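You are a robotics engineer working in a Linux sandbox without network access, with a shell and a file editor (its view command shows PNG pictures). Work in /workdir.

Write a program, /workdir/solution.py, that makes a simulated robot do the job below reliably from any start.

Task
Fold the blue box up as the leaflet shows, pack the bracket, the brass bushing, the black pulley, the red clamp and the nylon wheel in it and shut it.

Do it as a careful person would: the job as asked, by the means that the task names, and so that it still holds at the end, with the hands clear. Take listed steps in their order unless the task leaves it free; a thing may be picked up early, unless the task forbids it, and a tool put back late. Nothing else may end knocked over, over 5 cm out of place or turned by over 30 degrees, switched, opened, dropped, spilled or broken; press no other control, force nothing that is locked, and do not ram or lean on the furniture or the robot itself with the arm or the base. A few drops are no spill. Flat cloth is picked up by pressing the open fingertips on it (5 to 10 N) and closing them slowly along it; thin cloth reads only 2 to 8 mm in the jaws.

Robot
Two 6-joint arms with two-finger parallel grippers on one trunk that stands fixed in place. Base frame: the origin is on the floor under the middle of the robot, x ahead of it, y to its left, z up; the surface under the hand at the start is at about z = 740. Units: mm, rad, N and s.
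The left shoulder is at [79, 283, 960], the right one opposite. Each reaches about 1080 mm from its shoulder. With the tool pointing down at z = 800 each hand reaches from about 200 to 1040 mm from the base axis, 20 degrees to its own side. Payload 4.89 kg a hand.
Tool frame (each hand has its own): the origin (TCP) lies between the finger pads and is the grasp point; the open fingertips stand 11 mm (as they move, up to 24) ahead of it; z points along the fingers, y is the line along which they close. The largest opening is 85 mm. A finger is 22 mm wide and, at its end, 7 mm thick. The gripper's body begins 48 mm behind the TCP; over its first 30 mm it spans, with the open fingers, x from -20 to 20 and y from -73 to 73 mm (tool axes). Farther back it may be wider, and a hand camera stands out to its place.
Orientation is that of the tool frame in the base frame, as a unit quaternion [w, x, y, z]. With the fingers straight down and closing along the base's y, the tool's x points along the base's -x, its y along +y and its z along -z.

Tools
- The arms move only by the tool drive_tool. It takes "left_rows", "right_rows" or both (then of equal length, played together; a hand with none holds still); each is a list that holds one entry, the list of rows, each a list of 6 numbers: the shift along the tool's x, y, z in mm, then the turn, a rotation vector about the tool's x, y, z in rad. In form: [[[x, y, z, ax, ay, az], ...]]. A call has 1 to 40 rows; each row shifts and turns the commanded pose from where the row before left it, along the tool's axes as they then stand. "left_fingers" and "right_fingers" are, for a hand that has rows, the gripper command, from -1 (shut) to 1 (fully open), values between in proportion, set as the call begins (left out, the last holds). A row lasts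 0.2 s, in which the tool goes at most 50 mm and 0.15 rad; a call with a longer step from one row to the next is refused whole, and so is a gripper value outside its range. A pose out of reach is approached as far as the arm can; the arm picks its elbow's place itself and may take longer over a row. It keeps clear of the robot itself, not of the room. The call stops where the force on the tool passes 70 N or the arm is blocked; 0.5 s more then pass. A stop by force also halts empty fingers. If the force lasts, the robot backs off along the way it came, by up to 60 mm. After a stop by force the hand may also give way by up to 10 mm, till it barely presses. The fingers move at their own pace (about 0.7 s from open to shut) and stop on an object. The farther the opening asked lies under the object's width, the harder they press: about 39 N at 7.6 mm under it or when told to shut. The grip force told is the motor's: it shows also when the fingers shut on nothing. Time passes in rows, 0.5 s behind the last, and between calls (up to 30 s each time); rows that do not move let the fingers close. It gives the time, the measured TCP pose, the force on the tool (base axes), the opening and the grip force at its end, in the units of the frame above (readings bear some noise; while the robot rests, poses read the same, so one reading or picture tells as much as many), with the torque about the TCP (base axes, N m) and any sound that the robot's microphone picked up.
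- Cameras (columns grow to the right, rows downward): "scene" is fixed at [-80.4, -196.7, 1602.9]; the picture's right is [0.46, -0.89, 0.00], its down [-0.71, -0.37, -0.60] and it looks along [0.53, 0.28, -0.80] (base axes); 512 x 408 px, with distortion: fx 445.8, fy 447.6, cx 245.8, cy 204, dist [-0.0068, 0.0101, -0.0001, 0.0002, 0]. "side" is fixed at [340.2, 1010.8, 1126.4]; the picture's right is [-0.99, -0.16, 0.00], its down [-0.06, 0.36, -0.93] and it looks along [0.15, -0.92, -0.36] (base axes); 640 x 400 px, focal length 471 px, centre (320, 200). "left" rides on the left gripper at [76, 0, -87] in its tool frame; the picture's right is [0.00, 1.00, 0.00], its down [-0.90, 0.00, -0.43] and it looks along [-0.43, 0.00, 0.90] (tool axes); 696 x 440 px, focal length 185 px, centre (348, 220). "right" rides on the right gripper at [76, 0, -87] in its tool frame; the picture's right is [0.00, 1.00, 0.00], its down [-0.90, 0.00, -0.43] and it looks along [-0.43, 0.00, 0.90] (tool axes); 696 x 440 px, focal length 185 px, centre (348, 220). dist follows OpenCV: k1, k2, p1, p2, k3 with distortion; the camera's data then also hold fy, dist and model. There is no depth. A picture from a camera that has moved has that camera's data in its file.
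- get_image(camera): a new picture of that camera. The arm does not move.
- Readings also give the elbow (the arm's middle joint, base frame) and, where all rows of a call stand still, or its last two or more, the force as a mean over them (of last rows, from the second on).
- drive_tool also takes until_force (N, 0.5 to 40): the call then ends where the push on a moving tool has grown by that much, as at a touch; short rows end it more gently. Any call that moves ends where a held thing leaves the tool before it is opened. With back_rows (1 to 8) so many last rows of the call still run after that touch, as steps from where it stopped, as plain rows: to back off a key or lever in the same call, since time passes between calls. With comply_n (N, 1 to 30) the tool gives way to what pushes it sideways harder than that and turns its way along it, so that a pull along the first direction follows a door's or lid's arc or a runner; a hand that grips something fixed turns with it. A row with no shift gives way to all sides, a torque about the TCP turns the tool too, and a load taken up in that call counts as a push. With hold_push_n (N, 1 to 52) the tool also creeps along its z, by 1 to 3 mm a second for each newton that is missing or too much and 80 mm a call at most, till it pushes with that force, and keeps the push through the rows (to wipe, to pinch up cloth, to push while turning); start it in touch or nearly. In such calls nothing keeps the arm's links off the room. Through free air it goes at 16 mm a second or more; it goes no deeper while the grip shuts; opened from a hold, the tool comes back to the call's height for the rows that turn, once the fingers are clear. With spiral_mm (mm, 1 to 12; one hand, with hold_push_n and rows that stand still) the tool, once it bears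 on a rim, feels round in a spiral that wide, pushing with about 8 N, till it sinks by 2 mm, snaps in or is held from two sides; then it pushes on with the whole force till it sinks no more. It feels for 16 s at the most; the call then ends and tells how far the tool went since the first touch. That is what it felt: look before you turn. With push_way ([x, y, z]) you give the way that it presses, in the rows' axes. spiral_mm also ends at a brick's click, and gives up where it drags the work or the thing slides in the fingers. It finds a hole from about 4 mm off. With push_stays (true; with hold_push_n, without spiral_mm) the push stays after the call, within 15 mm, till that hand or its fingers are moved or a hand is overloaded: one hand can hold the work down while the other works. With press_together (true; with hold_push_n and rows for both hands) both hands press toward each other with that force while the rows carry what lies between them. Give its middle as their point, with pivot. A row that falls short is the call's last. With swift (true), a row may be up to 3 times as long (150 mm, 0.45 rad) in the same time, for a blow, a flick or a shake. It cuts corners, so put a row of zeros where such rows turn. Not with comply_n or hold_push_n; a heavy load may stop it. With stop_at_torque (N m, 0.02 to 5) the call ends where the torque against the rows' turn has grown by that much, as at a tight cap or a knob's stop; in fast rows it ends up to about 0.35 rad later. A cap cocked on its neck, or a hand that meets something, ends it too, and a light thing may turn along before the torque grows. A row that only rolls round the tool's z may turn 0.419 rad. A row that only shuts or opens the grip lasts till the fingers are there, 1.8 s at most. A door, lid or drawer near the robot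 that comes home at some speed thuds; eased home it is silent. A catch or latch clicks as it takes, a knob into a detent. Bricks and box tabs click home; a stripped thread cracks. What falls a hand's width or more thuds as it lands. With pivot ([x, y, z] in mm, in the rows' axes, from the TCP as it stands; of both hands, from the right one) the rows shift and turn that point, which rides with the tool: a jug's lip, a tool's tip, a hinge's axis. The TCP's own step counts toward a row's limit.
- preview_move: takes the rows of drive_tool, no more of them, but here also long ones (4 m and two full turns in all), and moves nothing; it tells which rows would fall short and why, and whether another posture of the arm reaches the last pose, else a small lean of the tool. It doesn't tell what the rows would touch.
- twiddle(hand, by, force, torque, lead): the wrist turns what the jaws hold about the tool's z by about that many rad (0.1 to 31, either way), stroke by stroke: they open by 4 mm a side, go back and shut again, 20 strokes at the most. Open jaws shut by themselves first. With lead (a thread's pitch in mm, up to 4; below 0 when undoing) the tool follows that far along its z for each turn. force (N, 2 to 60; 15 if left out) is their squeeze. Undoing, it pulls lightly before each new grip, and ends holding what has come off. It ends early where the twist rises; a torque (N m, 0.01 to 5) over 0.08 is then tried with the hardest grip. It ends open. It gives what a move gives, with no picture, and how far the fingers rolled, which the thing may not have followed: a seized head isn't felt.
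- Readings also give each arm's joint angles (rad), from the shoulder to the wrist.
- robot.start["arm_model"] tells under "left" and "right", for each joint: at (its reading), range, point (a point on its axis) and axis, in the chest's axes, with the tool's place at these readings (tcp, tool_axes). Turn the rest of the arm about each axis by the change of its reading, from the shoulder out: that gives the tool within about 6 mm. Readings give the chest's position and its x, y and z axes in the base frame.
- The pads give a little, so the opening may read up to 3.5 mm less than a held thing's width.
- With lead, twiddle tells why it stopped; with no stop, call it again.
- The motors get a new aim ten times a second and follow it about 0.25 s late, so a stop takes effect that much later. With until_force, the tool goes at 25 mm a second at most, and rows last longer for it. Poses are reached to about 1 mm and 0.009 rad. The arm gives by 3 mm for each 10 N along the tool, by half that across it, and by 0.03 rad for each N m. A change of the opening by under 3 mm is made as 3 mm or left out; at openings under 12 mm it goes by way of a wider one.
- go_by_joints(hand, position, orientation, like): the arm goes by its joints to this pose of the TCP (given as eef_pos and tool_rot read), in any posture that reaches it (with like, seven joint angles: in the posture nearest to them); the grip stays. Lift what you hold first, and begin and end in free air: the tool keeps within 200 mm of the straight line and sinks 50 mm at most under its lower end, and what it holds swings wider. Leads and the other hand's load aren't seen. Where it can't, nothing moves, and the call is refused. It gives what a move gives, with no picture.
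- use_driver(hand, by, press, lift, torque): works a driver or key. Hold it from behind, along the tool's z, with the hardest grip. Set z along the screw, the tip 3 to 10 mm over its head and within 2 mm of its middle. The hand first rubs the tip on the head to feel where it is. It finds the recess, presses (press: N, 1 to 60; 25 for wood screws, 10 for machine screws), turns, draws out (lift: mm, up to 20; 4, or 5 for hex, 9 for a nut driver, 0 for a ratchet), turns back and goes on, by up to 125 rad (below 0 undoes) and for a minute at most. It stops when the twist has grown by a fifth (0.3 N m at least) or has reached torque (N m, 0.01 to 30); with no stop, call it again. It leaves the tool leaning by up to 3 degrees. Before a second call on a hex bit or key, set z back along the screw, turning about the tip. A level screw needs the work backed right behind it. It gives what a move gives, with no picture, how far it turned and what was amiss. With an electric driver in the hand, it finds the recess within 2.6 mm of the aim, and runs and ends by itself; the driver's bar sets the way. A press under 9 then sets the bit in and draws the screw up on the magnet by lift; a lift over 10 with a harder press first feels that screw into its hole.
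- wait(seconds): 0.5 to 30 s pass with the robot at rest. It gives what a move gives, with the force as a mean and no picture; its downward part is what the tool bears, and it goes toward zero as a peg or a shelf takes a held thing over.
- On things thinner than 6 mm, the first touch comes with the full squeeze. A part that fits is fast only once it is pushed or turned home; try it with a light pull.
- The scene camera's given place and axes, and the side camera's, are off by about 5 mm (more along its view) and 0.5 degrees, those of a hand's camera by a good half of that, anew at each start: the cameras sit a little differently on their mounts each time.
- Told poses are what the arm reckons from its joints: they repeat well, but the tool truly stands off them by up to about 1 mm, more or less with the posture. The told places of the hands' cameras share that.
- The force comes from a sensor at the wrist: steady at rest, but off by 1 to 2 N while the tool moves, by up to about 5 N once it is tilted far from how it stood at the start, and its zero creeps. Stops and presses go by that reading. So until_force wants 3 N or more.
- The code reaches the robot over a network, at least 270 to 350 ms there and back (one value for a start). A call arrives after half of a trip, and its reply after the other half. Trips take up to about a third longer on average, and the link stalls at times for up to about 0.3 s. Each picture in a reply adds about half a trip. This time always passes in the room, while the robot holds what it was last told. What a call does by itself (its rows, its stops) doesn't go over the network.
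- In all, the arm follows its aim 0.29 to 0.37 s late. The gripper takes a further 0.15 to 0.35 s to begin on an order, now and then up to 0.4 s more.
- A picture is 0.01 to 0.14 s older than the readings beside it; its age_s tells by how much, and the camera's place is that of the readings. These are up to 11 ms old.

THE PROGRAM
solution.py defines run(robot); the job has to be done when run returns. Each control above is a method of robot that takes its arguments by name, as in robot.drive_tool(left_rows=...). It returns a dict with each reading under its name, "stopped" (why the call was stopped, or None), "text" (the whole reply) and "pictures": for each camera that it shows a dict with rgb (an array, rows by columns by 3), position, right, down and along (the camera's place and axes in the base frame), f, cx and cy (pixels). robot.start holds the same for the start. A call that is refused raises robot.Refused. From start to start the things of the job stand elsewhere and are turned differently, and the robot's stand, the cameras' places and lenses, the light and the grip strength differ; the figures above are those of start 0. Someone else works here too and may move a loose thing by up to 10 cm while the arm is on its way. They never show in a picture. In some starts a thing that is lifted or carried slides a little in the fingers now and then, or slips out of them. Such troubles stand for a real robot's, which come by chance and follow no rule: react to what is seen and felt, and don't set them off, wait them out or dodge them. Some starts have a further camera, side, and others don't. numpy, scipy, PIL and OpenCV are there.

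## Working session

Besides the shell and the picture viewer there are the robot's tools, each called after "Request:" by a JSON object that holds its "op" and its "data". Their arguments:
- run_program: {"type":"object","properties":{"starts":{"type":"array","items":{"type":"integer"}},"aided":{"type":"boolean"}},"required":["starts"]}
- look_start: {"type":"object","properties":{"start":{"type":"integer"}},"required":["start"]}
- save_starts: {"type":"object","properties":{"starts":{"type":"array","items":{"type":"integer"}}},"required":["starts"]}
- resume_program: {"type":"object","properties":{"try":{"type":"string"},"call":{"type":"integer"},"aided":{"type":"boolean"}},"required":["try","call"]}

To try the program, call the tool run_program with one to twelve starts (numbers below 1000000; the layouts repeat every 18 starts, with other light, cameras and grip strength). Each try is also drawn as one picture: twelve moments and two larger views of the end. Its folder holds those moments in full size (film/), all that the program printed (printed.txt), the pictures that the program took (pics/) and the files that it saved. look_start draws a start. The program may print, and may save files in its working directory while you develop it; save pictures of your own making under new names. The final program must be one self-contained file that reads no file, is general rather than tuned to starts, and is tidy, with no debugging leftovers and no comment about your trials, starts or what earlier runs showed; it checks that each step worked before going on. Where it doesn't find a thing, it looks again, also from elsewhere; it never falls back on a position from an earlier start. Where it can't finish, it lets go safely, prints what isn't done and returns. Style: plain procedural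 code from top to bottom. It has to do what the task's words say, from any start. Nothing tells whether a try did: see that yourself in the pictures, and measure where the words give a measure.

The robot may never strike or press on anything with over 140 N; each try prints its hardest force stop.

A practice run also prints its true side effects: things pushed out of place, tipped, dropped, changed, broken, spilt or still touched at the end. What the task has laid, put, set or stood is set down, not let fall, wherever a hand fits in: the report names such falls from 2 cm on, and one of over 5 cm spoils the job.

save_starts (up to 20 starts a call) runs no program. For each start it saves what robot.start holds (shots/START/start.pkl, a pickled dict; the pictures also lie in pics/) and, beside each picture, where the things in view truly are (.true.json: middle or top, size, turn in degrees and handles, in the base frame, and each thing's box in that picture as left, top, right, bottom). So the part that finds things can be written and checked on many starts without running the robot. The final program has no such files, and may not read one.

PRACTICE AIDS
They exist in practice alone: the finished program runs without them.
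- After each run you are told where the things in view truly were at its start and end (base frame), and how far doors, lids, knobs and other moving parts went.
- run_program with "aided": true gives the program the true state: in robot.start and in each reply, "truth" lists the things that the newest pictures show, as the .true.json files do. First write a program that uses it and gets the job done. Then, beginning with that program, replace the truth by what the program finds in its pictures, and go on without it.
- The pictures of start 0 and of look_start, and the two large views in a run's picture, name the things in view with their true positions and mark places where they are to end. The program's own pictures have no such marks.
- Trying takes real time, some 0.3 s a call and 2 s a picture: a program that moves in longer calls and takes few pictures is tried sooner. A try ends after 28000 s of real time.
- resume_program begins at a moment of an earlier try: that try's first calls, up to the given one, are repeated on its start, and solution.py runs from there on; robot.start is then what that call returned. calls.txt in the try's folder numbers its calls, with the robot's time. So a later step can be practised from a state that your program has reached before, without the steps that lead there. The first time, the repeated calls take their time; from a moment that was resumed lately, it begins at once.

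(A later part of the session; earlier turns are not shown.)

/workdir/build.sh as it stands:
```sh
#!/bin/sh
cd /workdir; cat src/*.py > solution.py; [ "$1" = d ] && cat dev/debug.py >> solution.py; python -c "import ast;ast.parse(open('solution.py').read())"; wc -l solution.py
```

Request:
{"op": "run_program", "data": {"starts": [310,315,320,328,333,338,306,307]}}

```text
start 310: the program ran to its end; ended at 178 s after 69 calls; force stops 0; side effects: none; picture: runs/092_start310/film.png
truly, at the start (base frame, mm): blue box middle [655.0, 92.0, 741.0], turned 50.0 degrees; bracket middle [892.0, -226.0, 749.0], turned 87.0 degrees; blue box inside top [653.0, 93.0, 743.0], turned 50.0 degrees; brass bushing middle [759.0, -152.0, 750.0], turned -108.0 degrees; black pulley middle [968.0, 106.0, 749.0], turned -72.0 degrees; red clamp middle [828.0, -190.0, 749.0], turned 113.0 degrees; nylon wheel middle [850.0, -56.0, 750.0], turned 55.0 degrees; blue box lid middle [488.0, 232.0, 741.0], turned to 0.0 degrees (shut 90.0, open 0.0); blue box back wall middle [569.0, 164.0, 741.0], turned to -0.0 degrees (shut 90.0, open 0.0); blue box left front ear middle [666.0, -69.0, 741.0], turned to -0.0 degrees (shut 90.0, open 0.0); blue box left lid wing middle [417.0, 153.0, 741.0], turned to 0.0 degrees (shut 90.0, open 0.0); blue box right lid wing middle [554.0, 315.0, 741.0], turned to 0.0 degrees (shut 90.0, open 0.0); blue box left back ear middle [495.0, 75.0, 741.0], turned to 0.0 degrees (shut 90.0, open 0.0); blue box right back ear middle [644.0, 252.0, 741.0], turned to 0.0 degrees (shut 90.0, open 0.0); blue box lid flap middle [410.0, 297.0, 741.0], turned to 0.0 degrees (shut 90.0, open 0.0); blue box left side middle [580.0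, 3.0, 741.0], turned to 0.0 degrees (shut 90.0, open 0.0)
truly, at the end (base frame, mm): blue box middle [647.0, 80.0, 742.0], turned 18.0 degrees; bracket middle [892.0, -226.0, 749.0], turned 87.0 degrees; blue box inside top [647.0, 82.0, 743.0], turned 18.0 degrees; brass bushing middle [759.0, -152.0, 750.0], turned -108.0 degrees; black pulley middle [871.0, -123.0, 749.0], turned -92.0 degrees; red clamp middle [828.0, -190.0, 749.0], turned 113.0 degrees; nylon wheel middle [820.0, -264.0, 750.0], turned 56.0 degrees; bronze half nut middle [453.0, 492.0, 761.0], turned -45.0 degrees; bronze half nut middle [410.0, 535.0, 761.0], turned -45.0 degrees; black thumb nut middle [419.0, 458.0, 754.0], turned -45.0 degrees; short lead screw middle [425.0, 591.0, 763.0], turned -135.0 degrees; long lead screw middle [457.0, 624.0, 763.0], turned -135.0 degrees; black thumb nut middle [376.0, 501.0, 754.0], turned -45.0 degrees; wing lock screw middle [368.0, 577.0, 766.0], turned -45.0 degrees; slide parts board middle [454.0, 621.0, 766.0], turned -45.0 degrees; graduated collar middle [614.0, 648.0, 783.0], turned -45.0 degrees
truly, parts that move: blue box lid turns from 90 (shut) to 0 (open) degrees: 0 at the start, 0 to 0.1 on the way, 0 at the end; blue box back wall turns from 90 (shut) to 0 (open) degrees: -0 at the start, -0.1 to -0 on the way, -0.1 at the end; blue box left front ear turns from 90 (shut) to 0 (open) degrees: -0 at the start, -0 to 0.1 on the way, 0.1 at the end; blue box left lid wing turns from 90 (shut) to 0 (open) degrees: 0 at the start, 0 to 0.3 on the way, 0.3 at the end; blue box right lid wing turns from 90 (shut) to 0 (open) degrees: 0 at the start, 0 to 0.2 on the way, 0.2 at the end; blue box left back ear turns from 90 (shut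) to 0 (open) degrees: 0 at the start, 0 to 0 on the way, 0 at the end; blue box right back ear turns from 90 (shut) to 0 (open) degrees: 0 at the start, 0 to 0 on the way, 0 at the end; blue box lid flap turns from 90 (shut) to 0 (open) degrees: 0 at the start, 0 to 0.1 on the way, 0.1 at the end
The box is folded, packed and shut.

start 315: the program ran to its end; ended at 146 s after 58 calls; force stops 0; side effects: none; picture: runs/092_start315/film.png
truly, at the start (base frame, mm): blue box middle [410.0, 106.0, 741.0], turned 0.0 degrees; bracket middle [498.0, -163.0, 749.0], turned 109.0 degrees; blue box inside top [410.0, 108.0, 743.0], turned 0.0 degrees; brass bushing middle [222.0, -127.0, 750.0], turned 120.0 degrees; black pulley middle [338.0, -347.0, 749.0], turned -83.0 degrees; red clamp middle [563.0, -248.0, 749.0], turned 65.0 degrees; nylon wheel middle [371.0, -175.0, 750.0], turned -57.0 degrees; box leaflet middle [735.0, 21.0, 873.0], turned -101.0 degrees; blue box right side middle [526.0, 107.0, 741.0], turned to 0.0 degrees (shut 90.0, open 0.0); blue box right back ear middle [525.0, 218.0, 741.0], turned to 0.0 degrees (shut 90.0, open 0.0); blue box right front ear middle [527.0, -6.0, 741.0], turned to -0.0 degrees (shut 90.0, open 0.0); green work shirt middle [535.0, -644.0, 781.0], its own corners (two of the hem, then the upper outer ends) [[399.0, -600.0, 742.0], [535.0, -626.0, 741.0], [449.0, -721.0, 743.0], [465.0, -565.0, 741.0]], the middle of its top edge [674.0, -653.0, 749.0], 13% lying open; blue box right lid wing middle [515.0, 327.0, 741.0], turned to 0.0 degrees (shut 90.0, open 0.0); blue box back wall middle [410.0, 217.0, 741.0], turned to -0.0 degrees (shut 90.0, open 0.0); blue box front wall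 middle [411.0, -5.0, 741.0], turned to -0.0 degrees (shut 90.0, open 0.0); blue box wall top middle [411.0, -33.0, 741.0], turned to -0.0 degrees (shut 90.0, open 0.0)
truly, at the end (base frame, mm): blue box middle [429.0, 82.0, 742.0], turned -21.0 degrees; bracket middle [498.0, -163.0, 749.0], turned 109.0 degrees; blue box inside top [430.0, 83.0, 743.0], turned -21.0 degrees; brass bushing middle [222.0, -127.0, 750.0], turned 120.0 degrees; black pulley middle [387.0, -328.0, 749.0], turned -82.0 degrees; red clamp middle [563.0, -248.0, 749.0], turned 65.0 degrees; nylon wheel middle [371.0, -175.0, 750.0], turned -57.0 degrees; bronze half nut middle [518.0, 528.0, 761.0], turned -90.0 degrees; black thumb nut middle [470.0, 528.0, 754.0], turned -90.0 degrees; bronze half nut middle [518.0, 588.0, 761.0], turned -90.0 degrees; green work shirt middle [535.0, -644.0, 781.0], its own corners (two of the hem, then the upper outer ends) [[399.0, -600.0, 742.0], [535.0, -626.0, 741.0], [449.0, -721.0, 743.0], [465.0, -565.0, 741.0]], the middle of its top edge [674.0, -653.0, 749.0], 13% lying open; black thumb nut middle [470.0, 588.0, 754.0], turned -90.0 degrees; wing lock screw middle [518.0, 648.0, 766.0], turned -90.0 degrees; short lead screw middle [568.0, 618.0, 763.0], turned 180.0 degrees; brass thumb nut middle [470.0, 648.0, 754.0], turned -90.0 degrees; long lead screw middle [614.0, 618.0, 763.0], turned 180.0 degrees
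truly, parts that move: blue box right side turns from 90 (shut) to 0 (open) degrees: 0 at the start, 0 to 0 on the way, 0 at the end; blue box right back ear turns from 90 (shut) to 0 (open) degrees: 0 at the start, 0 to 0 on the way, 0 at the end; blue box right front ear turns from 90 (shut) to 0 (open) degrees: -0 at the start, -0 to -0 on the way, 0 at the end; blue box right lid wing turns from 90 (shut) to 0 (open) degrees: 0 at the start, 0 to 0.1 on the way, 0.1 at the end; blue box back wall turns from 90 (shut) to 0 (open) degrees: -0 at the start, -0.1 to -0 on the way, -0.1 at the end; blue box front wall turns from 90 (shut) to 0 (open) degrees: -0 at the start, -0 to -0 on the way, 0 at the end; blue box wall top turns from 90 (shut) to 0 (open) degrees: -0 at the start, -0 to 0.5 on the way, 0.5 at the end; blue box lid flap turns from 90 (shut) to 0 (open) degrees: 0 at the start, 0 to 0.1 on the way, 0.1 at the end
The box is folded, packed and shut.

start 320: the program ran to its end; ended at 191 s after 80 calls; force stops 0; side effects: none; picture: runs/092_start320/film.png
truly, at the start (base frame, mm): blue box middle [496.0, 172.0, 741.0], turned 31.0 degrees; bracket middle [623.0, -171.0, 749.0], turned 126.0 degrees; blue box inside top [495.0, 174.0, 743.0], turned 31.0 degrees; brass bushing middle [531.0, -102.0, 750.0], turned 6.0 degrees; black pulley middle [465.0, -81.0, 749.0], turned 65.0 degrees; red clamp middle [699.0, -61.0, 749.0], turned -93.0 degrees; nylon wheel middle [638.0, -45.0, 750.0], turned 27.0 degrees; blue box right side middle [596.0, 231.0, 741.0], turned to 0.0 degrees (shut 90.0, open 0.0); blue box back wall middle [439.0, 268.0, 741.0], turned to -0.0 degrees (shut 90.0, open 0.0); blue box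 front wall middle [553.0, 76.0, 741.0], turned to -0.0 degrees (shut 90.0, open 0.0); blue box right back ear middle [540.0, 326.0, 741.0], turned to 0.0 degrees (shut 90.0, open 0.0); blue box right front ear middle [653.0, 134.0, 741.0], turned to -0.0 degrees (shut 90.0, open 0.0); blue box wall top middle [567.0, 52.0, 741.0], turned to -0.0 degrees (shut 90.0, open 0.0); blue box left side middle [396.0, 113.0, 741.0], turned to 0.0 degrees (shut 90.0, open 0.0); blue box inner wall middle [581.0, 29.0, 741.0], turned to -0.0 degrees (shut 90.0, open 0.0); blue box left back ear middle [340.0, 209.0, 741.0], turned to 0.0 degrees (shut 90.0, open 0.0)
truly, at the end (base frame, mm): blue box middle [518.0, 146.0, 742.0], turned -6.0 degrees; bracket middle [623.0, -171.0, 749.0], turned 126.0 degrees; blue box inside top [518.0, 147.0, 743.0], turned -6.0 degrees; brass bushing middle [533.0, -136.0, 750.0], turned 7.0 degrees; black pulley middle [448.0, -124.0, 749.0], turned 66.0 degrees; red clamp middle [699.0, -61.0, 749.0], turned -93.0 degrees; nylon wheel middle [633.0, -92.0, 750.0], turned 26.0 degrees; blue box lid flap middle [553.0, 462.0, 742.0], turned to 0.1 degrees (shut 90.0, open 0.0); blue box left lid wing middle [436.0, 376.0, 742.0], turned to 0.1 degrees (shut 90.0, open 0.0); green work shirt middle [685.0, -544.0, 781.0], its own corners (two of the hem, then the upper outer ends) [[549.0, -500.0, 742.0], [685.0, -526.0, 741.0], [599.0, -621.0, 743.0], [615.0, -465.0, 741.0]], the middle of its top edge [824.0, -553.0, 749.0], 13% lying open; blue box lid middle [542.0, 362.0, 741.0], turned to 0.0 degrees (shut 90.0, open 0.0); black thumb nut middle [620.0, 628.0, 754.0], turned -90.0 degrees; bronze half nut middle [668.0, 628.0, 761.0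], turned -90.0 degrees; black thumb nut middle [620.0, 688.0, 754.0], turned -90.0 degrees; blue box right lid wing middle [647.0, 353.0, 742.0], turned to 0.1 degrees (shut 90.0, open 0.0); bronze half nut middle [668.0, 688.0, 761.0], turned -90.0 degrees
truly, parts that move: blue box right side turns from 90 (shut) to 0 (open) degrees: 0 at the start, 0 to 0.1 on the way, 0.1 at the end; blue box back wall turns from 90 (shut) to 0 (open) degrees: -0 at the start, -0.1 to -0 on the way, -0.1 at the end; blue box front wall turns from 90 (shut) to 0 (open) degrees: -0 at the start, -0 to -0 on the way, -0 at the end; blue box right back ear turns from 90 (shut) to 0 (open) degrees: 0 at the start, 0 to 0 on the way, 0 at the end; blue box right front ear turns from 90 (shut) to 0 (open) degrees: -0 at the start, -0 to -0 on the way, 0 at the end; blue box wall top turns from 90 (shut) to 0 (open) degrees: -0 at the start, -0 to 0.5 on the way, 0.5 at the end; blue box left side turns from 90 (shut) to 0 (open) degrees: 0 at the start, 0 to 0 on the way, 0 at the end; blue box inner wall turns from 90 (shut) to 0 (open) degrees: -0 at the start, -0 to -0 on the way, -0 at the end
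The box is folded, packed and shut.

start 328: the program ran to its end; ended at 246 s after 95 calls; force stops 0; side effects: none; picture: runs/092_start328/film.png
truly, at the start (base frame, mm): blue box middle [655.0, 92.0, 741.0], turned 50.0 degrees; bracket middle [892.0, -226.0, 749.0], turned 87.0 degrees; blue box inside top [653.0, 93.0, 743.0], turned 50.0 degrees; brass bushing middle [759.0, -152.0, 750.0], turned -108.0 degrees; black pulley middle [968.0, 106.0, 749.0], turned -72.0 degrees; red clamp middle [828.0, -190.0, 749.0], turned 113.0 degrees; nylon wheel middle [850.0, -56.0, 750.0], turned 55.0 degrees; blue box right back ear middle [644.0, 252.0, 741.0], turned to 0.0 degrees (shut 90.0, open 0.0); blue box right lid wing middle [554.0, 315.0, 741.0], turned to 0.0 degrees (shut 90.0, open 0.0); blue box right side middle [729.0, 181.0, 741.0], turned to 0.0 degrees (shut 90.0, open 0.0); blue box back wall middle [569.0, 164.0, 741.0], turned to -0.0 degrees (shut 90.0, open 0.0); blue box lid middle [488.0, 232.0, 741.0], turned to 0.0 degrees (shut 90.0, open 0.0); blue box lid flap middle [410.0, 297.0, 741.0], turned to 0.0 degrees (shut 90.0, open 0.0); blue box right front ear middle [815.0, 109.0, 741.0], turned to -0.0 degrees (shut 90.0, open 0.0); bronze half nut middle [453.0, 492.0, 761.0], turned -45.0 degrees; blue box left front ear middle [666.0, -69.0, 741.0], turned to -0.0 degrees (shut 90.0, open 0.0)
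truly, at the end (base frame, mm): blue box middle [644.0, 80.0, 742.0], turned 18.0 degrees; bracket middle [892.0, -226.0, 749.0], turned 87.0 degrees; blue box inside top [643.0, 82.0, 743.0], turned 18.0 degrees; brass bushing middle [759.0, -152.0, 750.0], turned -108.0 degrees; black pulley middle [873.0, -123.0, 749.0], turned -74.0 degrees; red clamp middle [828.0, -190.0, 749.0], turned 113.0 degrees; nylon wheel middle [820.0, -263.0, 750.0], turned 56.0 degrees; bronze half nut middle [453.0, 492.0, 761.0], turned -45.0 degrees; bronze half nut middle [410.0, 535.0, 761.0], turned -45.0 degrees; black thumb nut middle [419.0, 458.0, 754.0], turned -45.0 degrees; short lead screw middle [425.0, 591.0, 763.0], turned -135.0 degrees; long lead screw middle [457.0, 624.0, 763.0], turned -135.0 degrees; black thumb nut middle [376.0, 501.0, 754.0], turned -45.0 degrees; wing lock screw middle [368.0, 577.0, 766.0], turned -45.0 degrees; graduated collar middle [614.0, 648.0, 783.0], turned -45.0 degrees; slide parts board middle [454.0, 621.0, 766.0], turned -45.0 degrees
truly, parts that move: blue box right back ear turns from 90 (shut) to 0 (open) degrees: 0 at the start, 0 to 0 on the way, -0 at the end; blue box right lid wing turns from 90 (shut) to 0 (open) degrees: 0 at the start, 0 to 0.2 on the way, 0.2 at the end; blue box right side turns from 90 (shut) to 0 (open) degrees: 0 at the start, 0 to 0 on the way, 0 at the end; blue box back wall turns from 90 (shut) to 0 (open) degrees: -0 at the start, -0.1 to -0 on the way, -0.1 at the end; blue box lid turns from 90 (shut) to 0 (open) degrees: 0 at the start, 0 to 0.1 on the way, 0 at the end; blue box lid flap turns from 90 (shut) to 0 (open) degrees: 0 at the start, 0 to 0.1 on the way, 0.1 at the end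; blue box right front ear turns from 90 (shut) to 0 (open) degrees: -0 at the start, -0 to 0.1 on the way, 0.1 at the end; blue box left front ear turns from 90 (shut) to 0 (open) degrees: -0 at the start, -0 to 0.1 on the way, 0.1 at the end
While getting ready: stopped in row 6 (left hand): the held thing left the tool; the commanded pose is now the measured one
The box is folded, packed and shut.

start 333: the program ran to its end; ended at 147 s after 58 calls; force stops 0; side effects: none; picture: runs/092_start333/film.png
truly, at the start (base frame, mm): blue box middle [410.0, 106.0, 741.0], turned 0.0 degrees; bracket middle [498.0, -163.0, 749.0], turned 109.0 degrees; blue box inside top [410.0, 108.0, 743.0], turned 0.0 degrees; brass bushing middle [222.0, -127.0, 750.0], turned 120.0 degrees; black pulley middle [338.0, -347.0, 749.0], turned -83.0 degrees; red clamp middle [563.0, -248.0, 749.0], turned 65.0 degrees; nylon wheel middle [371.0, -175.0, 750.0], turned -57.0 degrees; box leaflet middle [735.0, 21.0, 873.0], turned -101.0 degrees; blue box right front ear middle [527.0, -6.0, 741.0], turned to -0.0 degrees (shut 90.0, open 0.0); blue box right side middle [526.0, 107.0, 741.0], turned to 0.0 degrees (shut 90.0, open 0.0); blue box right back ear middle [525.0, 218.0, 741.0], turned to 0.0 degrees (shut 90.0, open 0.0); blue box front wall middle [411.0, -5.0, 741.0], turned to -0.0 degrees (shut 90.0, open 0.0); blue box wall top middle [411.0, -33.0, 741.0], turned to -0.0 degrees (shut 90.0, open 0.0); blue box inner wall middle [411.0, -60.0, 741.0], turned to 0.0 degrees (shut 90.0, open 0.0); blue box back wall middle [410.0, 217.0, 741.0], turned to -0.0 degrees (shut 90.0, open 0.0); green work shirt middle [535.0, -644.0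, 781.0], its own corners (two of the hem, then the upper outer ends) [[399.0, -600.0, 742.0], [535.0, -626.0, 741.0], [449.0, -721.0, 743.0], [465.0, -565.0, 741.0]], the middle of its top edge [674.0, -653.0, 749.0], 13% lying open
truly, at the end (base frame, mm): blue box middle [402.0, 95.0, 742.0], turned -27.0 degrees; bracket middle [498.0, -163.0, 749.0], turned 109.0 degrees; blue box inside top [402.0, 97.0, 743.0], turned -27.0 degrees; brass bushing middle [222.0, -127.0, 750.0], turned 120.0 degrees; black pulley middle [388.0, -328.0, 749.0], turned -82.0 degrees; red clamp middle [563.0, -248.0, 749.0], turned 65.0 degrees; nylon wheel middle [371.0, -175.0, 750.0], turned -57.0 degrees; bronze half nut middle [518.0, 528.0, 761.0], turned -90.0 degrees; black thumb nut middle [470.0, 528.0, 754.0], turned -90.0 degrees; bronze half nut middle [518.0, 588.0, 761.0], turned -90.0 degrees; black thumb nut middle [470.0, 588.0, 754.0], turned -90.0 degrees; green work shirt middle [535.0, -644.0, 781.0], its own corners (two of the hem, then the upper outer ends) [[399.0, -600.0, 742.0], [535.0, -626.0, 741.0], [449.0, -721.0, 743.0], [465.0, -565.0, 741.0]], the middle of its top edge [674.0, -653.0, 749.0], 13% lying open; wing lock screw middle [518.0, 648.0, 766.0], turned -90.0 degrees; short lead screw middle [568.0, 618.0, 763.0], turned 180.0 degrees; brass thumb nut middle [470.0, 648.0, 754.0], turned -90.0 degrees; long lead screw middle [614.0, 618.0, 763.0], turned 180.0 degrees
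truly, parts that move: blue box right front ear turns from 90 (shut) to 0 (open) degrees: -0 at the start, -0 to 0.1 on the way, 0.1 at the end; blue box right side turns from 90 (shut) to 0 (open) degrees: 0 at the start, 0 to 0 on the way, 0 at the end; blue box right back ear turns from 90 (shut) to 0 (open) degrees: 0 at the start, 0 to 0 on the way, 0 at the end; blue box front wall turns from 90 (shut) to 0 (open) degrees: -0 at the start, -0 to -0 on the way, -0 at the end; blue box wall top turns from 90 (shut) to 0 (open) degrees: -0 at the start, -0 to 0.6 on the way, 0.6 at the end; blue box inner wall turns from 90 (shut) to 0 (open) degrees: 0 at the start, 0 to 0 on the way, -0 at the end; blue box back wall turns from 90 (shut) to 0 (open) degrees: -0 at the start, -0.1 to -0 on the way, -0 at the end; blue box lid flap turns from 90 (shut) to 0 (open) degrees: 0 at the start, 0 to 0.1 on the way, 0.1 at the end
The box is folded, packed and shut.

start 338: the program ran to its end; ended at 200 s after 81 calls; force stops 0; side effects: none; picture: runs/092_start338/film.png
truly, at the start (base frame, mm): blue box middle [496.0, 172.0, 741.0], turned 31.0 degrees; bracket middle [623.0, -171.0, 749.0], turned 126.0 degrees; blue box inside top [495.0, 174.0, 743.0], turned 31.0 degrees; brass bushing middle [531.0, -102.0, 750.0], turned 6.0 degrees; black pulley middle [465.0, -81.0, 749.0], turned 65.0 degrees; red clamp middle [699.0, -61.0, 749.0], turned -93.0 degrees; nylon wheel middle [638.0, -45.0, 750.0], turned 27.0 degrees; blue box right side middle [596.0, 231.0, 741.0], turned to 0.0 degrees (shut 90.0, open 0.0); box leaflet middle [848.0, 123.0, 873.0], turned -85.0 degrees; blue box right front ear middle [653.0, 134.0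, 741.0], turned to -0.0 degrees (shut 90.0, open 0.0); blue box right back ear middle [540.0, 326.0, 741.0], turned to 0.0 degrees (shut 90.0, open 0.0); blue box front wall middle [553.0, 76.0, 741.0], turned to -0.0 degrees (shut 90.0, open 0.0); green work shirt middle [685.0, -544.0, 781.0], its own corners (two of the hem, then the upper outer ends) [[549.0, -500.0, 742.0], [685.0, -526.0, 741.0], [599.0, -621.0, 743.0], [615.0, -465.0, 741.0]], the middle of its top edge [824.0, -553.0, 749.0], 13% lying open; blue box back wall middle [439.0, 268.0, 741.0], turned to -0.0 degrees (shut 90.0, open 0.0); blue box wall top middle [567.0, 52.0, 741.0], turned to -0.0 degrees (shut 90.0, open 0.0); blue box right lid wing middle [475.0, 416.0, 741.0], turned to 0.0 degrees (shut 90.0, open 0.0)
truly, at the end (base frame, mm): blue box middle [520.0, 137.0, 742.0], turned -10.0 degrees; bracket middle [623.0, -171.0, 749.0], turned 126.0 degrees; blue box inside top [521.0, 138.0, 743.0], turned -10.0 degrees; brass bushing middle [532.0, -144.0, 750.0], turned 7.0 degrees; black pulley middle [459.0, -132.0, 749.0], turned 66.0 degrees; red clamp middle [699.0, -61.0, 749.0], turned -93.0 degrees; nylon wheel middle [637.0, -94.0, 750.0], turned 27.0 degrees; blue box lid flap middle [574.0, 451.0, 742.0], turned to 0.1 degrees (shut 90.0, open 0.0); blue box left lid wing middle [453.0, 372.0, 742.0], turned to 0.1 degrees (shut 90.0, open 0.0); green work shirt middle [685.0, -544.0, 781.0], its own corners (two of the hem, then the upper outer ends) [[549.0, -500.0, 742.0], [685.0, -526.0, 741.0], [599.0, -621.0, 743.0], [615.0, -465.0, 741.0]], the middle of its top edge [824.0, -553.0, 749.0], 13% lying open; black thumb nut middle [620.0, 628.0, 754.0], turned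 -90.0 degrees; blue box lid middle [557.0, 351.0, 741.0], turned to 0.0 degrees (shut 90.0, open 0.0); bronze half nut middle [668.0, 628.0, 761.0], turned -90.0 degrees; black thumb nut middle [620.0, 688.0, 754.0], turned -90.0 degrees; bronze half nut middle [668.0, 688.0, 761.0], turned -90.0 degrees; blue box left back ear middle [425.0, 265.0, 742.0], turned to -0.0 degrees (shut 90.0, open 0.0)
truly, parts that move: blue box right side turns from 90 (shut) to 0 (open) degrees: 0 at the start, 0 to 0 on the way, 0 at the end; blue box right front ear turns from 90 (shut) to 0 (open) degrees: -0 at the start, -0 to -0 on the way, 0 at the end; blue box right back ear turns from 90 (shut) to 0 (open) degrees: 0 at the start, 0 to 0 on the way, 0 at the end; blue box front wall turns from 90 (shut) to 0 (open) degrees: -0 at the start, -0 to -0 on the way, -0 at the end; blue box back wall turns from 90 (shut) to 0 (open) degrees: -0 at the start, -0.1 to -0 on the way, -0.1 at the end; blue box wall top turns from 90 (shut) to 0 (open) degrees: -0 at the start, -0 to 0.4 on the way, 0.4 at the end; blue box right lid wing turns from 90 (shut) to 0 (open) degrees: 0 at the start, 0 to 0.1 on the way, 0.1 at the end; blue box lid flap turns from 90 (shut) to 0 (open) degrees: 0 at the start, 0 to 0.1 on the way, 0.1 at the end
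The box is folded, packed and shut.

start 306: the program ran to its end; ended at 252 s after 102 calls; force stops 0; side effects: none; picture: runs/092_start306/film.png
truly, at the start (base frame, mm): blue box middle [477.0, 211.0, 741.0], turned -1.0 degrees; bracket middle [321.0, -49.0, 749.0], turned -91.0 degrees; blue box inside top [477.0, 213.0, 743.0], turned -1.0 degrees; brass bushing middle [260.0, 42.0, 750.0], turned 122.0 degrees; black pulley middle [518.0, -90.0, 749.0], turned -85.0 degrees; red clamp middle [452.0, -150.0, 749.0], turned 9.0 degrees; nylon wheel middle [359.0, -265.0, 750.0], turned -138.0 degrees; blue box right back ear middle [595.0, 320.0, 741.0], turned to 0.0 degrees (shut 90.0, open 0.0); blue box back wall middle [479.0, 323.0, 741.0], turned to -0.0 degrees (shut 90.0, open 0.0); blue box right side middle [593.0, 209.0, 741.0], turned to 0.0 degrees (shut 90.0, open 0.0); blue box right lid wing middle [588.0, 430.0, 741.0], turned to 0.0 degrees (shut 90.0, open 0.0); box leaflet middle [752.0, 205.0, 873.0], turned -107.0 degrees; blue box lid middle [482.0, 429.0, 741.0], turned to 0.0 degrees (shut 90.0, open 0.0); blue box left back ear middle [363.0, 325.0, 741.0], turned to 0.0 degrees (shut 90.0, open 0.0); blue box left side middle [361.0, 214.0, 741.0], turned to 0.0 degrees (shut 90.0, open 0.0); blue box left lid wing middle [376.0, 434.0, 741.0], turned to 0.0 degrees (shut 90.0, open 0.0)
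truly, at the end (base frame, mm): blue box middle [418.0, -62.0, 742.0], turned 0.0 degrees; bracket middle [522.0, -304.0, 749.0], turned 0.0 degrees; blue box inside top [418.0, -61.0, 743.0], turned 0.0 degrees; brass bushing middle [389.0, -328.0, 750.0], turned 121.0 degrees; black pulley middle [640.0, -92.0, 749.0], turned -85.0 degrees; red clamp middle [585.0, -248.0, 749.0], turned 0.0 degrees; nylon wheel middle [458.0, -329.0, 750.0], turned -137.0 degrees; green work shirt middle [535.0, -544.0, 781.0], its own corners (two of the hem, then the upper outer ends) [[399.0, -500.0, 742.0], [535.0, -526.0, 741.0], [449.0, -621.0, 743.0], [465.0, -465.0, 741.0]], the middle of its top edge [674.0, -553.0, 749.0], 13% lying open; bronze half nut middle [518.0, 628.0, 761.0], turned -90.0 degrees; black thumb nut middle [470.0, 628.0, 754.0], turned -90.0 degrees; bronze half nut middle [518.0, 688.0, 761.0], turned -90.0 degrees; black thumb nut middle [470.0, 688.0, 754.0], turned -90.0 degrees; short lead screw middle [568.0, 718.0, 763.0], turned 180.0 degrees; wing lock screw middle [518.0, 748.0, 766.0], turned -90.0 degrees; long lead screw middle [614.0, 718.0, 763.0], turned 180.0 degrees; brass thumb nut middle [470.0, 748.0, 754.0], turned -90.0 degrees
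truly, parts that move: blue box right back ear turns from 90 (shut) to 0 (open) degrees: 0 at the start, 0 to 0 on the way, 0 at the end; blue box back wall turns from 90 (shut) to 0 (open) degrees: -0 at the start, -0 to -0 on the way, -0 at the end; blue box right side turns from 90 (shut) to 0 (open) degrees: 0 at the start, 0 to 0 on the way, 0 at the end; blue box right lid wing turns from 90 (shut) to 0 (open) degrees: 0 at the start, 0 to 0.2 on the way, 0.2 at the end; blue box lid turns from 90 (shut) to 0 (open) degrees: 0 at the start, 0 to 0 on the way, 0 at the end; blue box left back ear turns from 90 (shut) to 0 (open) degrees: 0 at the start, 0 to 0 on the way, 0 at the end; blue box left side turns from 90 (shut) to 0 (open) degrees: 0 at the start, 0 to 0 on the way, 0 at the end; blue box left lid wing turns from 90 (shut) to 0 (open) degrees: 0 at the start, 0 to 0.2 on the way, 0.2 at the end
The box is folded, packed and shut.

start 307: the program ran to its end; ended at 218 s after 91 calls; force stops 0; side effects: none; picture: runs/092_start307/film.png
truly, at the start (base frame, mm): blue box middle [433.0, 171.0, 741.0], turned 1.0 degrees; bracket middle [318.0, -206.0, 749.0], turned 0.0 degrees; blue box inside top [433.0, 172.0, 743.0], turned 1.0 degrees; brass bushing middle [360.0, -72.0, 750.0], turned 18.0 degrees; black pulley middle [378.0, -138.0, 749.0], turned 129.0 degrees; red clamp middle [445.0, -87.0, 749.0], turned -112.0 degrees; nylon wheel middle [485.0, -194.0, 750.0], turned 177.0 degrees; blue box right side middle [549.0, 173.0, 741.0], turned to 0.0 degrees (shut 90.0, open 0.0); blue box right front ear middle [551.0, 60.0, 741.0], turned to -0.0 degrees (shut 90.0, open 0.0); box leaflet middle [723.0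, 253.0, 873.0], turned -78.0 degrees; blue box front wall middle [435.0, 59.0, 741.0], turned to -0.0 degrees (shut 90.0, open 0.0); green work shirt middle [535.0, -544.0, 781.0], its own corners (two of the hem, then the upper outer ends) [[399.0, -500.0, 742.0], [535.0, -526.0, 741.0], [449.0, -620.0, 743.0], [465.0, -465.0, 741.0]], the middle of its top edge [674.0, -553.0, 749.0], 13% lying open; blue box wall top middle [435.0, 32.0, 741.0], turned to -0.0 degrees (shut 90.0, open 0.0); blue box right back ear middle [547.0, 283.0, 741.0], turned to 0.0 degrees (shut 90.0, open 0.0); blue box inner wall middle [436.0, 4.0, 741.0], turned to 0.0 degrees (shut 90.0, open 0.0); blue box back wall middle [431.0, 282.0, 741.0], turned to -0.0 degrees (shut 90.0, open 0.0)
truly, at the end (base frame, mm): blue box middle [479.0, -14.0, 742.0], turned 16.0 degrees; bracket middle [318.0, -206.0, 749.0], turned 0.0 degrees; blue box inside top [478.0, -12.0, 743.0], turned 16.0 degrees; brass bushing middle [384.0, -248.0, 750.0], turned 23.0 degrees; black pulley middle [285.0, -132.0, 749.0], turned 130.0 degrees; red clamp middle [518.0, -280.0, 749.0], turned -180.0 degrees; nylon wheel middle [446.0, -276.0, 750.0], turned 177.0 degrees; green work shirt middle [535.0, -544.0, 781.0], its own corners (two of the hem, then the upper outer ends) [[399.0, -500.0, 742.0], [535.0, -526.0, 741.0], [449.0, -620.0, 743.0], [465.0, -465.0, 741.0]], the middle of its top edge [674.0, -553.0, 749.0], 13% lying open; bronze half nut middle [518.0, 628.0, 761.0], turned -90.0 degrees; black thumb nut middle [470.0, 628.0, 754.0], turned -90.0 degrees; bronze half nut middle [518.0, 688.0, 761.0], turned -90.0 degrees; black thumb nut middle [470.0, 688.0, 754.0], turned -90.0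 degrees; short lead screw middle [568.0, 718.0, 763.0], turned 180.0 degrees; wing lock screw middle [518.0, 748.0, 766.0], turned -90.0 degrees; blue box lid flap middle [393.0, 293.0, 742.0], turned to 0.2 degrees (shut 90.0, open 0.0); long lead screw middle [614.0, 718.0, 763.0], turned 180.0 degrees
truly, parts that move: blue box right side turns from 90 (shut) to 0 (open) degrees: 0 at the start, 0 to 0 on the way, 0 at the end; blue box right front ear turns from 90 (shut) to 0 (open) degrees: -0 at the start, -0 to -0 on the way, 0 at the end; blue box front wall turns from 90 (shut) to 0 (open) degrees: -0 at the start, -0 to -0 on the way, -0 at the end; blue box wall top turns from 90 (shut) to 0 (open) degrees: -0 at the start, -0.2 to 0.4 on the way, 0.4 at the end; blue box right back ear turns from 90 (shut) to 0 (open) degrees: 0 at the start, 0 to 0 on the way, 0 at the end; blue box inner wall turns from 90 (shut) to 0 (open) degrees: 0 at the start, 0 to 0.2 on the way, 0.2 at the end; blue box back wall turns from 90 (shut) to 0 (open) degrees: -0 at the start, -0 to -0 on the way, -0 at the end; blue box lid flap turns from 90 (shut) to 0 (open) degrees: 0 at the start, 0 to 0.2 on the way, 0.2 at the end
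The box is folded, packed and shut.
```

```bash
cd /workdir && for d in runs/092_*; do echo "## $d"; grep -E "== slide_box|stopped" $d/log.txt | grep -v set_down | cut -c1-170; done; grep -n -B6 -A12 "left the tool" runs/092_start328/log.txt | cut -c1-170
```

```text
## runs/092_start306
== slide_box goal [416.  -56.  739.8   0. ] [432.3  56.9 739.   -0.3] 
== slide_box goal [416.  -56.  739.8   0. ] [418.9 -62.8 739.3   0.2] 
## runs/092_start307
== slide_box goal [476.  -8. 740.  15.] [463.6  48.7 739.8  11. ] 
== slide_box goal [476.  -8. 740.  15.] [479.1 -13.5 739.9  15.6] 
## runs/092_start310
#48 128s make_room>slide_box L [100.4 234.8   6.5] F [ 2.6 -0.4  1. ] w 0.0 stopped in row 15 (left hand): the force on the tool changed by as much as was asked; the comm
#48 128s make_room>slide_box R [-67.9 -99.2   3.1] F [-0.1 -0.2  1. ] w 0.0 stopped in row 15 (left hand): the force on the tool changed by as much as was asked; the comm
== slide_box goal [648.   80.  740.1  18. ] [653.9  85.  740.   30.1] 
== slide_box goal [648.   80.  740.1  18. ] [648.5  79.6 739.9  17.9] 
## runs/092_start315
== slide_box goal [428.   80.  740.1 -21. ] [422.   89.1 739.8 -20.5] 
== slide_box goal [428.   80.  740.1 -21. ] [428.5  80.9 739.9 -20.8] 
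## runs/092_start320
== slide_box goal [520.  144.  740.1  -6. ] [507.6 155.5 740.2   0.8] 
== slide_box goal [520.  144.  740.1  -6. ] [518.6 144.  740.   -6.2] 
## runs/092_start328
#25 65s make_room>put_aside L [  93.5 -268.5   35.5] F [ 0.5 -1.3  1.1] w 0.0 stopped in row 6 (left hand): the held thing left the tool; the commanded pose is now the me
== slide_box goal [644.   80.  739.7  18. ] [636.5  80.5 739.1  16.3] 
== slide_box goal [644.   80.  739.7  18. ] [644.6  80.4 739.1  17.9] 
## runs/092_start333
== slide_box goal [400.   96.  739.9 -27. ] [397.2 107.1 739.4 -29.4] 
== slide_box goal [400.   96.  739.9 -27. ] [400.6  95.5 739.5 -27. ] 
## runs/092_start338
== slide_box goal [520. 136. 740.  -9.] [498.8 149.3 739.9   1.1] 
== slide_box goal [520. 136. 740.  -9.] [519.  136.  739.8  -9.8] 
21-#20 PIC left make_room>put_aside>take>look
22-#21 56s make_room>put_aside>take L [ 210.9 -230.6   37.8] F [-0.1 -0.8  2.6] w 62.3   
23-#22 59s make_room>put_aside>take>descend L [ 211.3 -230.6   13.2] F [-0.7 -0.6  1.9] w 62.3   
24-#23 61s make_room>put_aside>take L [ 212.7 -231.1   10.1] F [-0.8 -0.6  4.4] w 42.9   
25-#24 63s make_room>put_aside>take L [ 212.8 -231.3   37.8] F [-0.8 -0.6  0.9] w 42.9   
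26-== take left black pulley [969. 107.   0.]
27:#25 65s make_room>put_aside L [  93.5 -268.5   35.5] F [ 0.5 -1.3  1.1] w 0.0 stopped in row 6 (left hand): the held thing left the tool; the commanded pose is now the
28-#26 67s withdraw>set_down L [  93.3 -268.6   35.2] F [ 0.6 -0.5  1.3] w 12.2   
29-#27 69s withdraw>set_down>rise L [  65.8 -258.3   99.8] F [-0.6 -1.4  1.6] w 12.2   
30-#28 71s withdraw L [  65.5 -258.1  100.8] F [-0.5 -1.3  1.4] w 33.8   
31-#29 73s withdraw>rise L [  23.1 -243.4  200.8] F [-0.  -0.3  1.3] w 33.8   
32-#30 77s withdraw>park L [200.1 395.4 317.1] F [ 0.3 -0.1  0.6] w 33.8   
33-#31 81s survey>look_round>look L [122.4 261.2 289.1] F [ 0.1  0.5 -2. ] w 85.1   
34-#32 PIC left survey>look_round>look
35-#33 85s survey>look_round>look L [ 90.   59.8 288.8] F [-0.4  1.1 -1.5] w 85.1   
36-#34 PIC left survey>look_round>look
37-#35 90s survey>look_round>look L [-76.5  60.7 289.2] F [-0.8  0.4  0.7] w 85.1   
38-#36 PIC left survey>look_round>look
39-#37 95s survey>look_round>park L [200.5 396.  329.4] F [-0.9 -1.3  0.5] w 85.1   
```

```bash
cd /workdir && ./build.sh && awk 'length > 120 {print FILENAME": "FNR": "length}' solution.py; python -m pyflakes solution.py 2>&1 | head; grep -nE "open\(|pickle|truth|debug|start [0-9]" solution.py; cp solution.py tmp/solution_093.py; rm -rf tmp/src_093; cp -r src tmp/src_093; md5sum solution.py
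```

```text
1296 solution.py
python3.13: No module named pyflakes
d7f000d299f0856f29fd393716377682  solution.py
```

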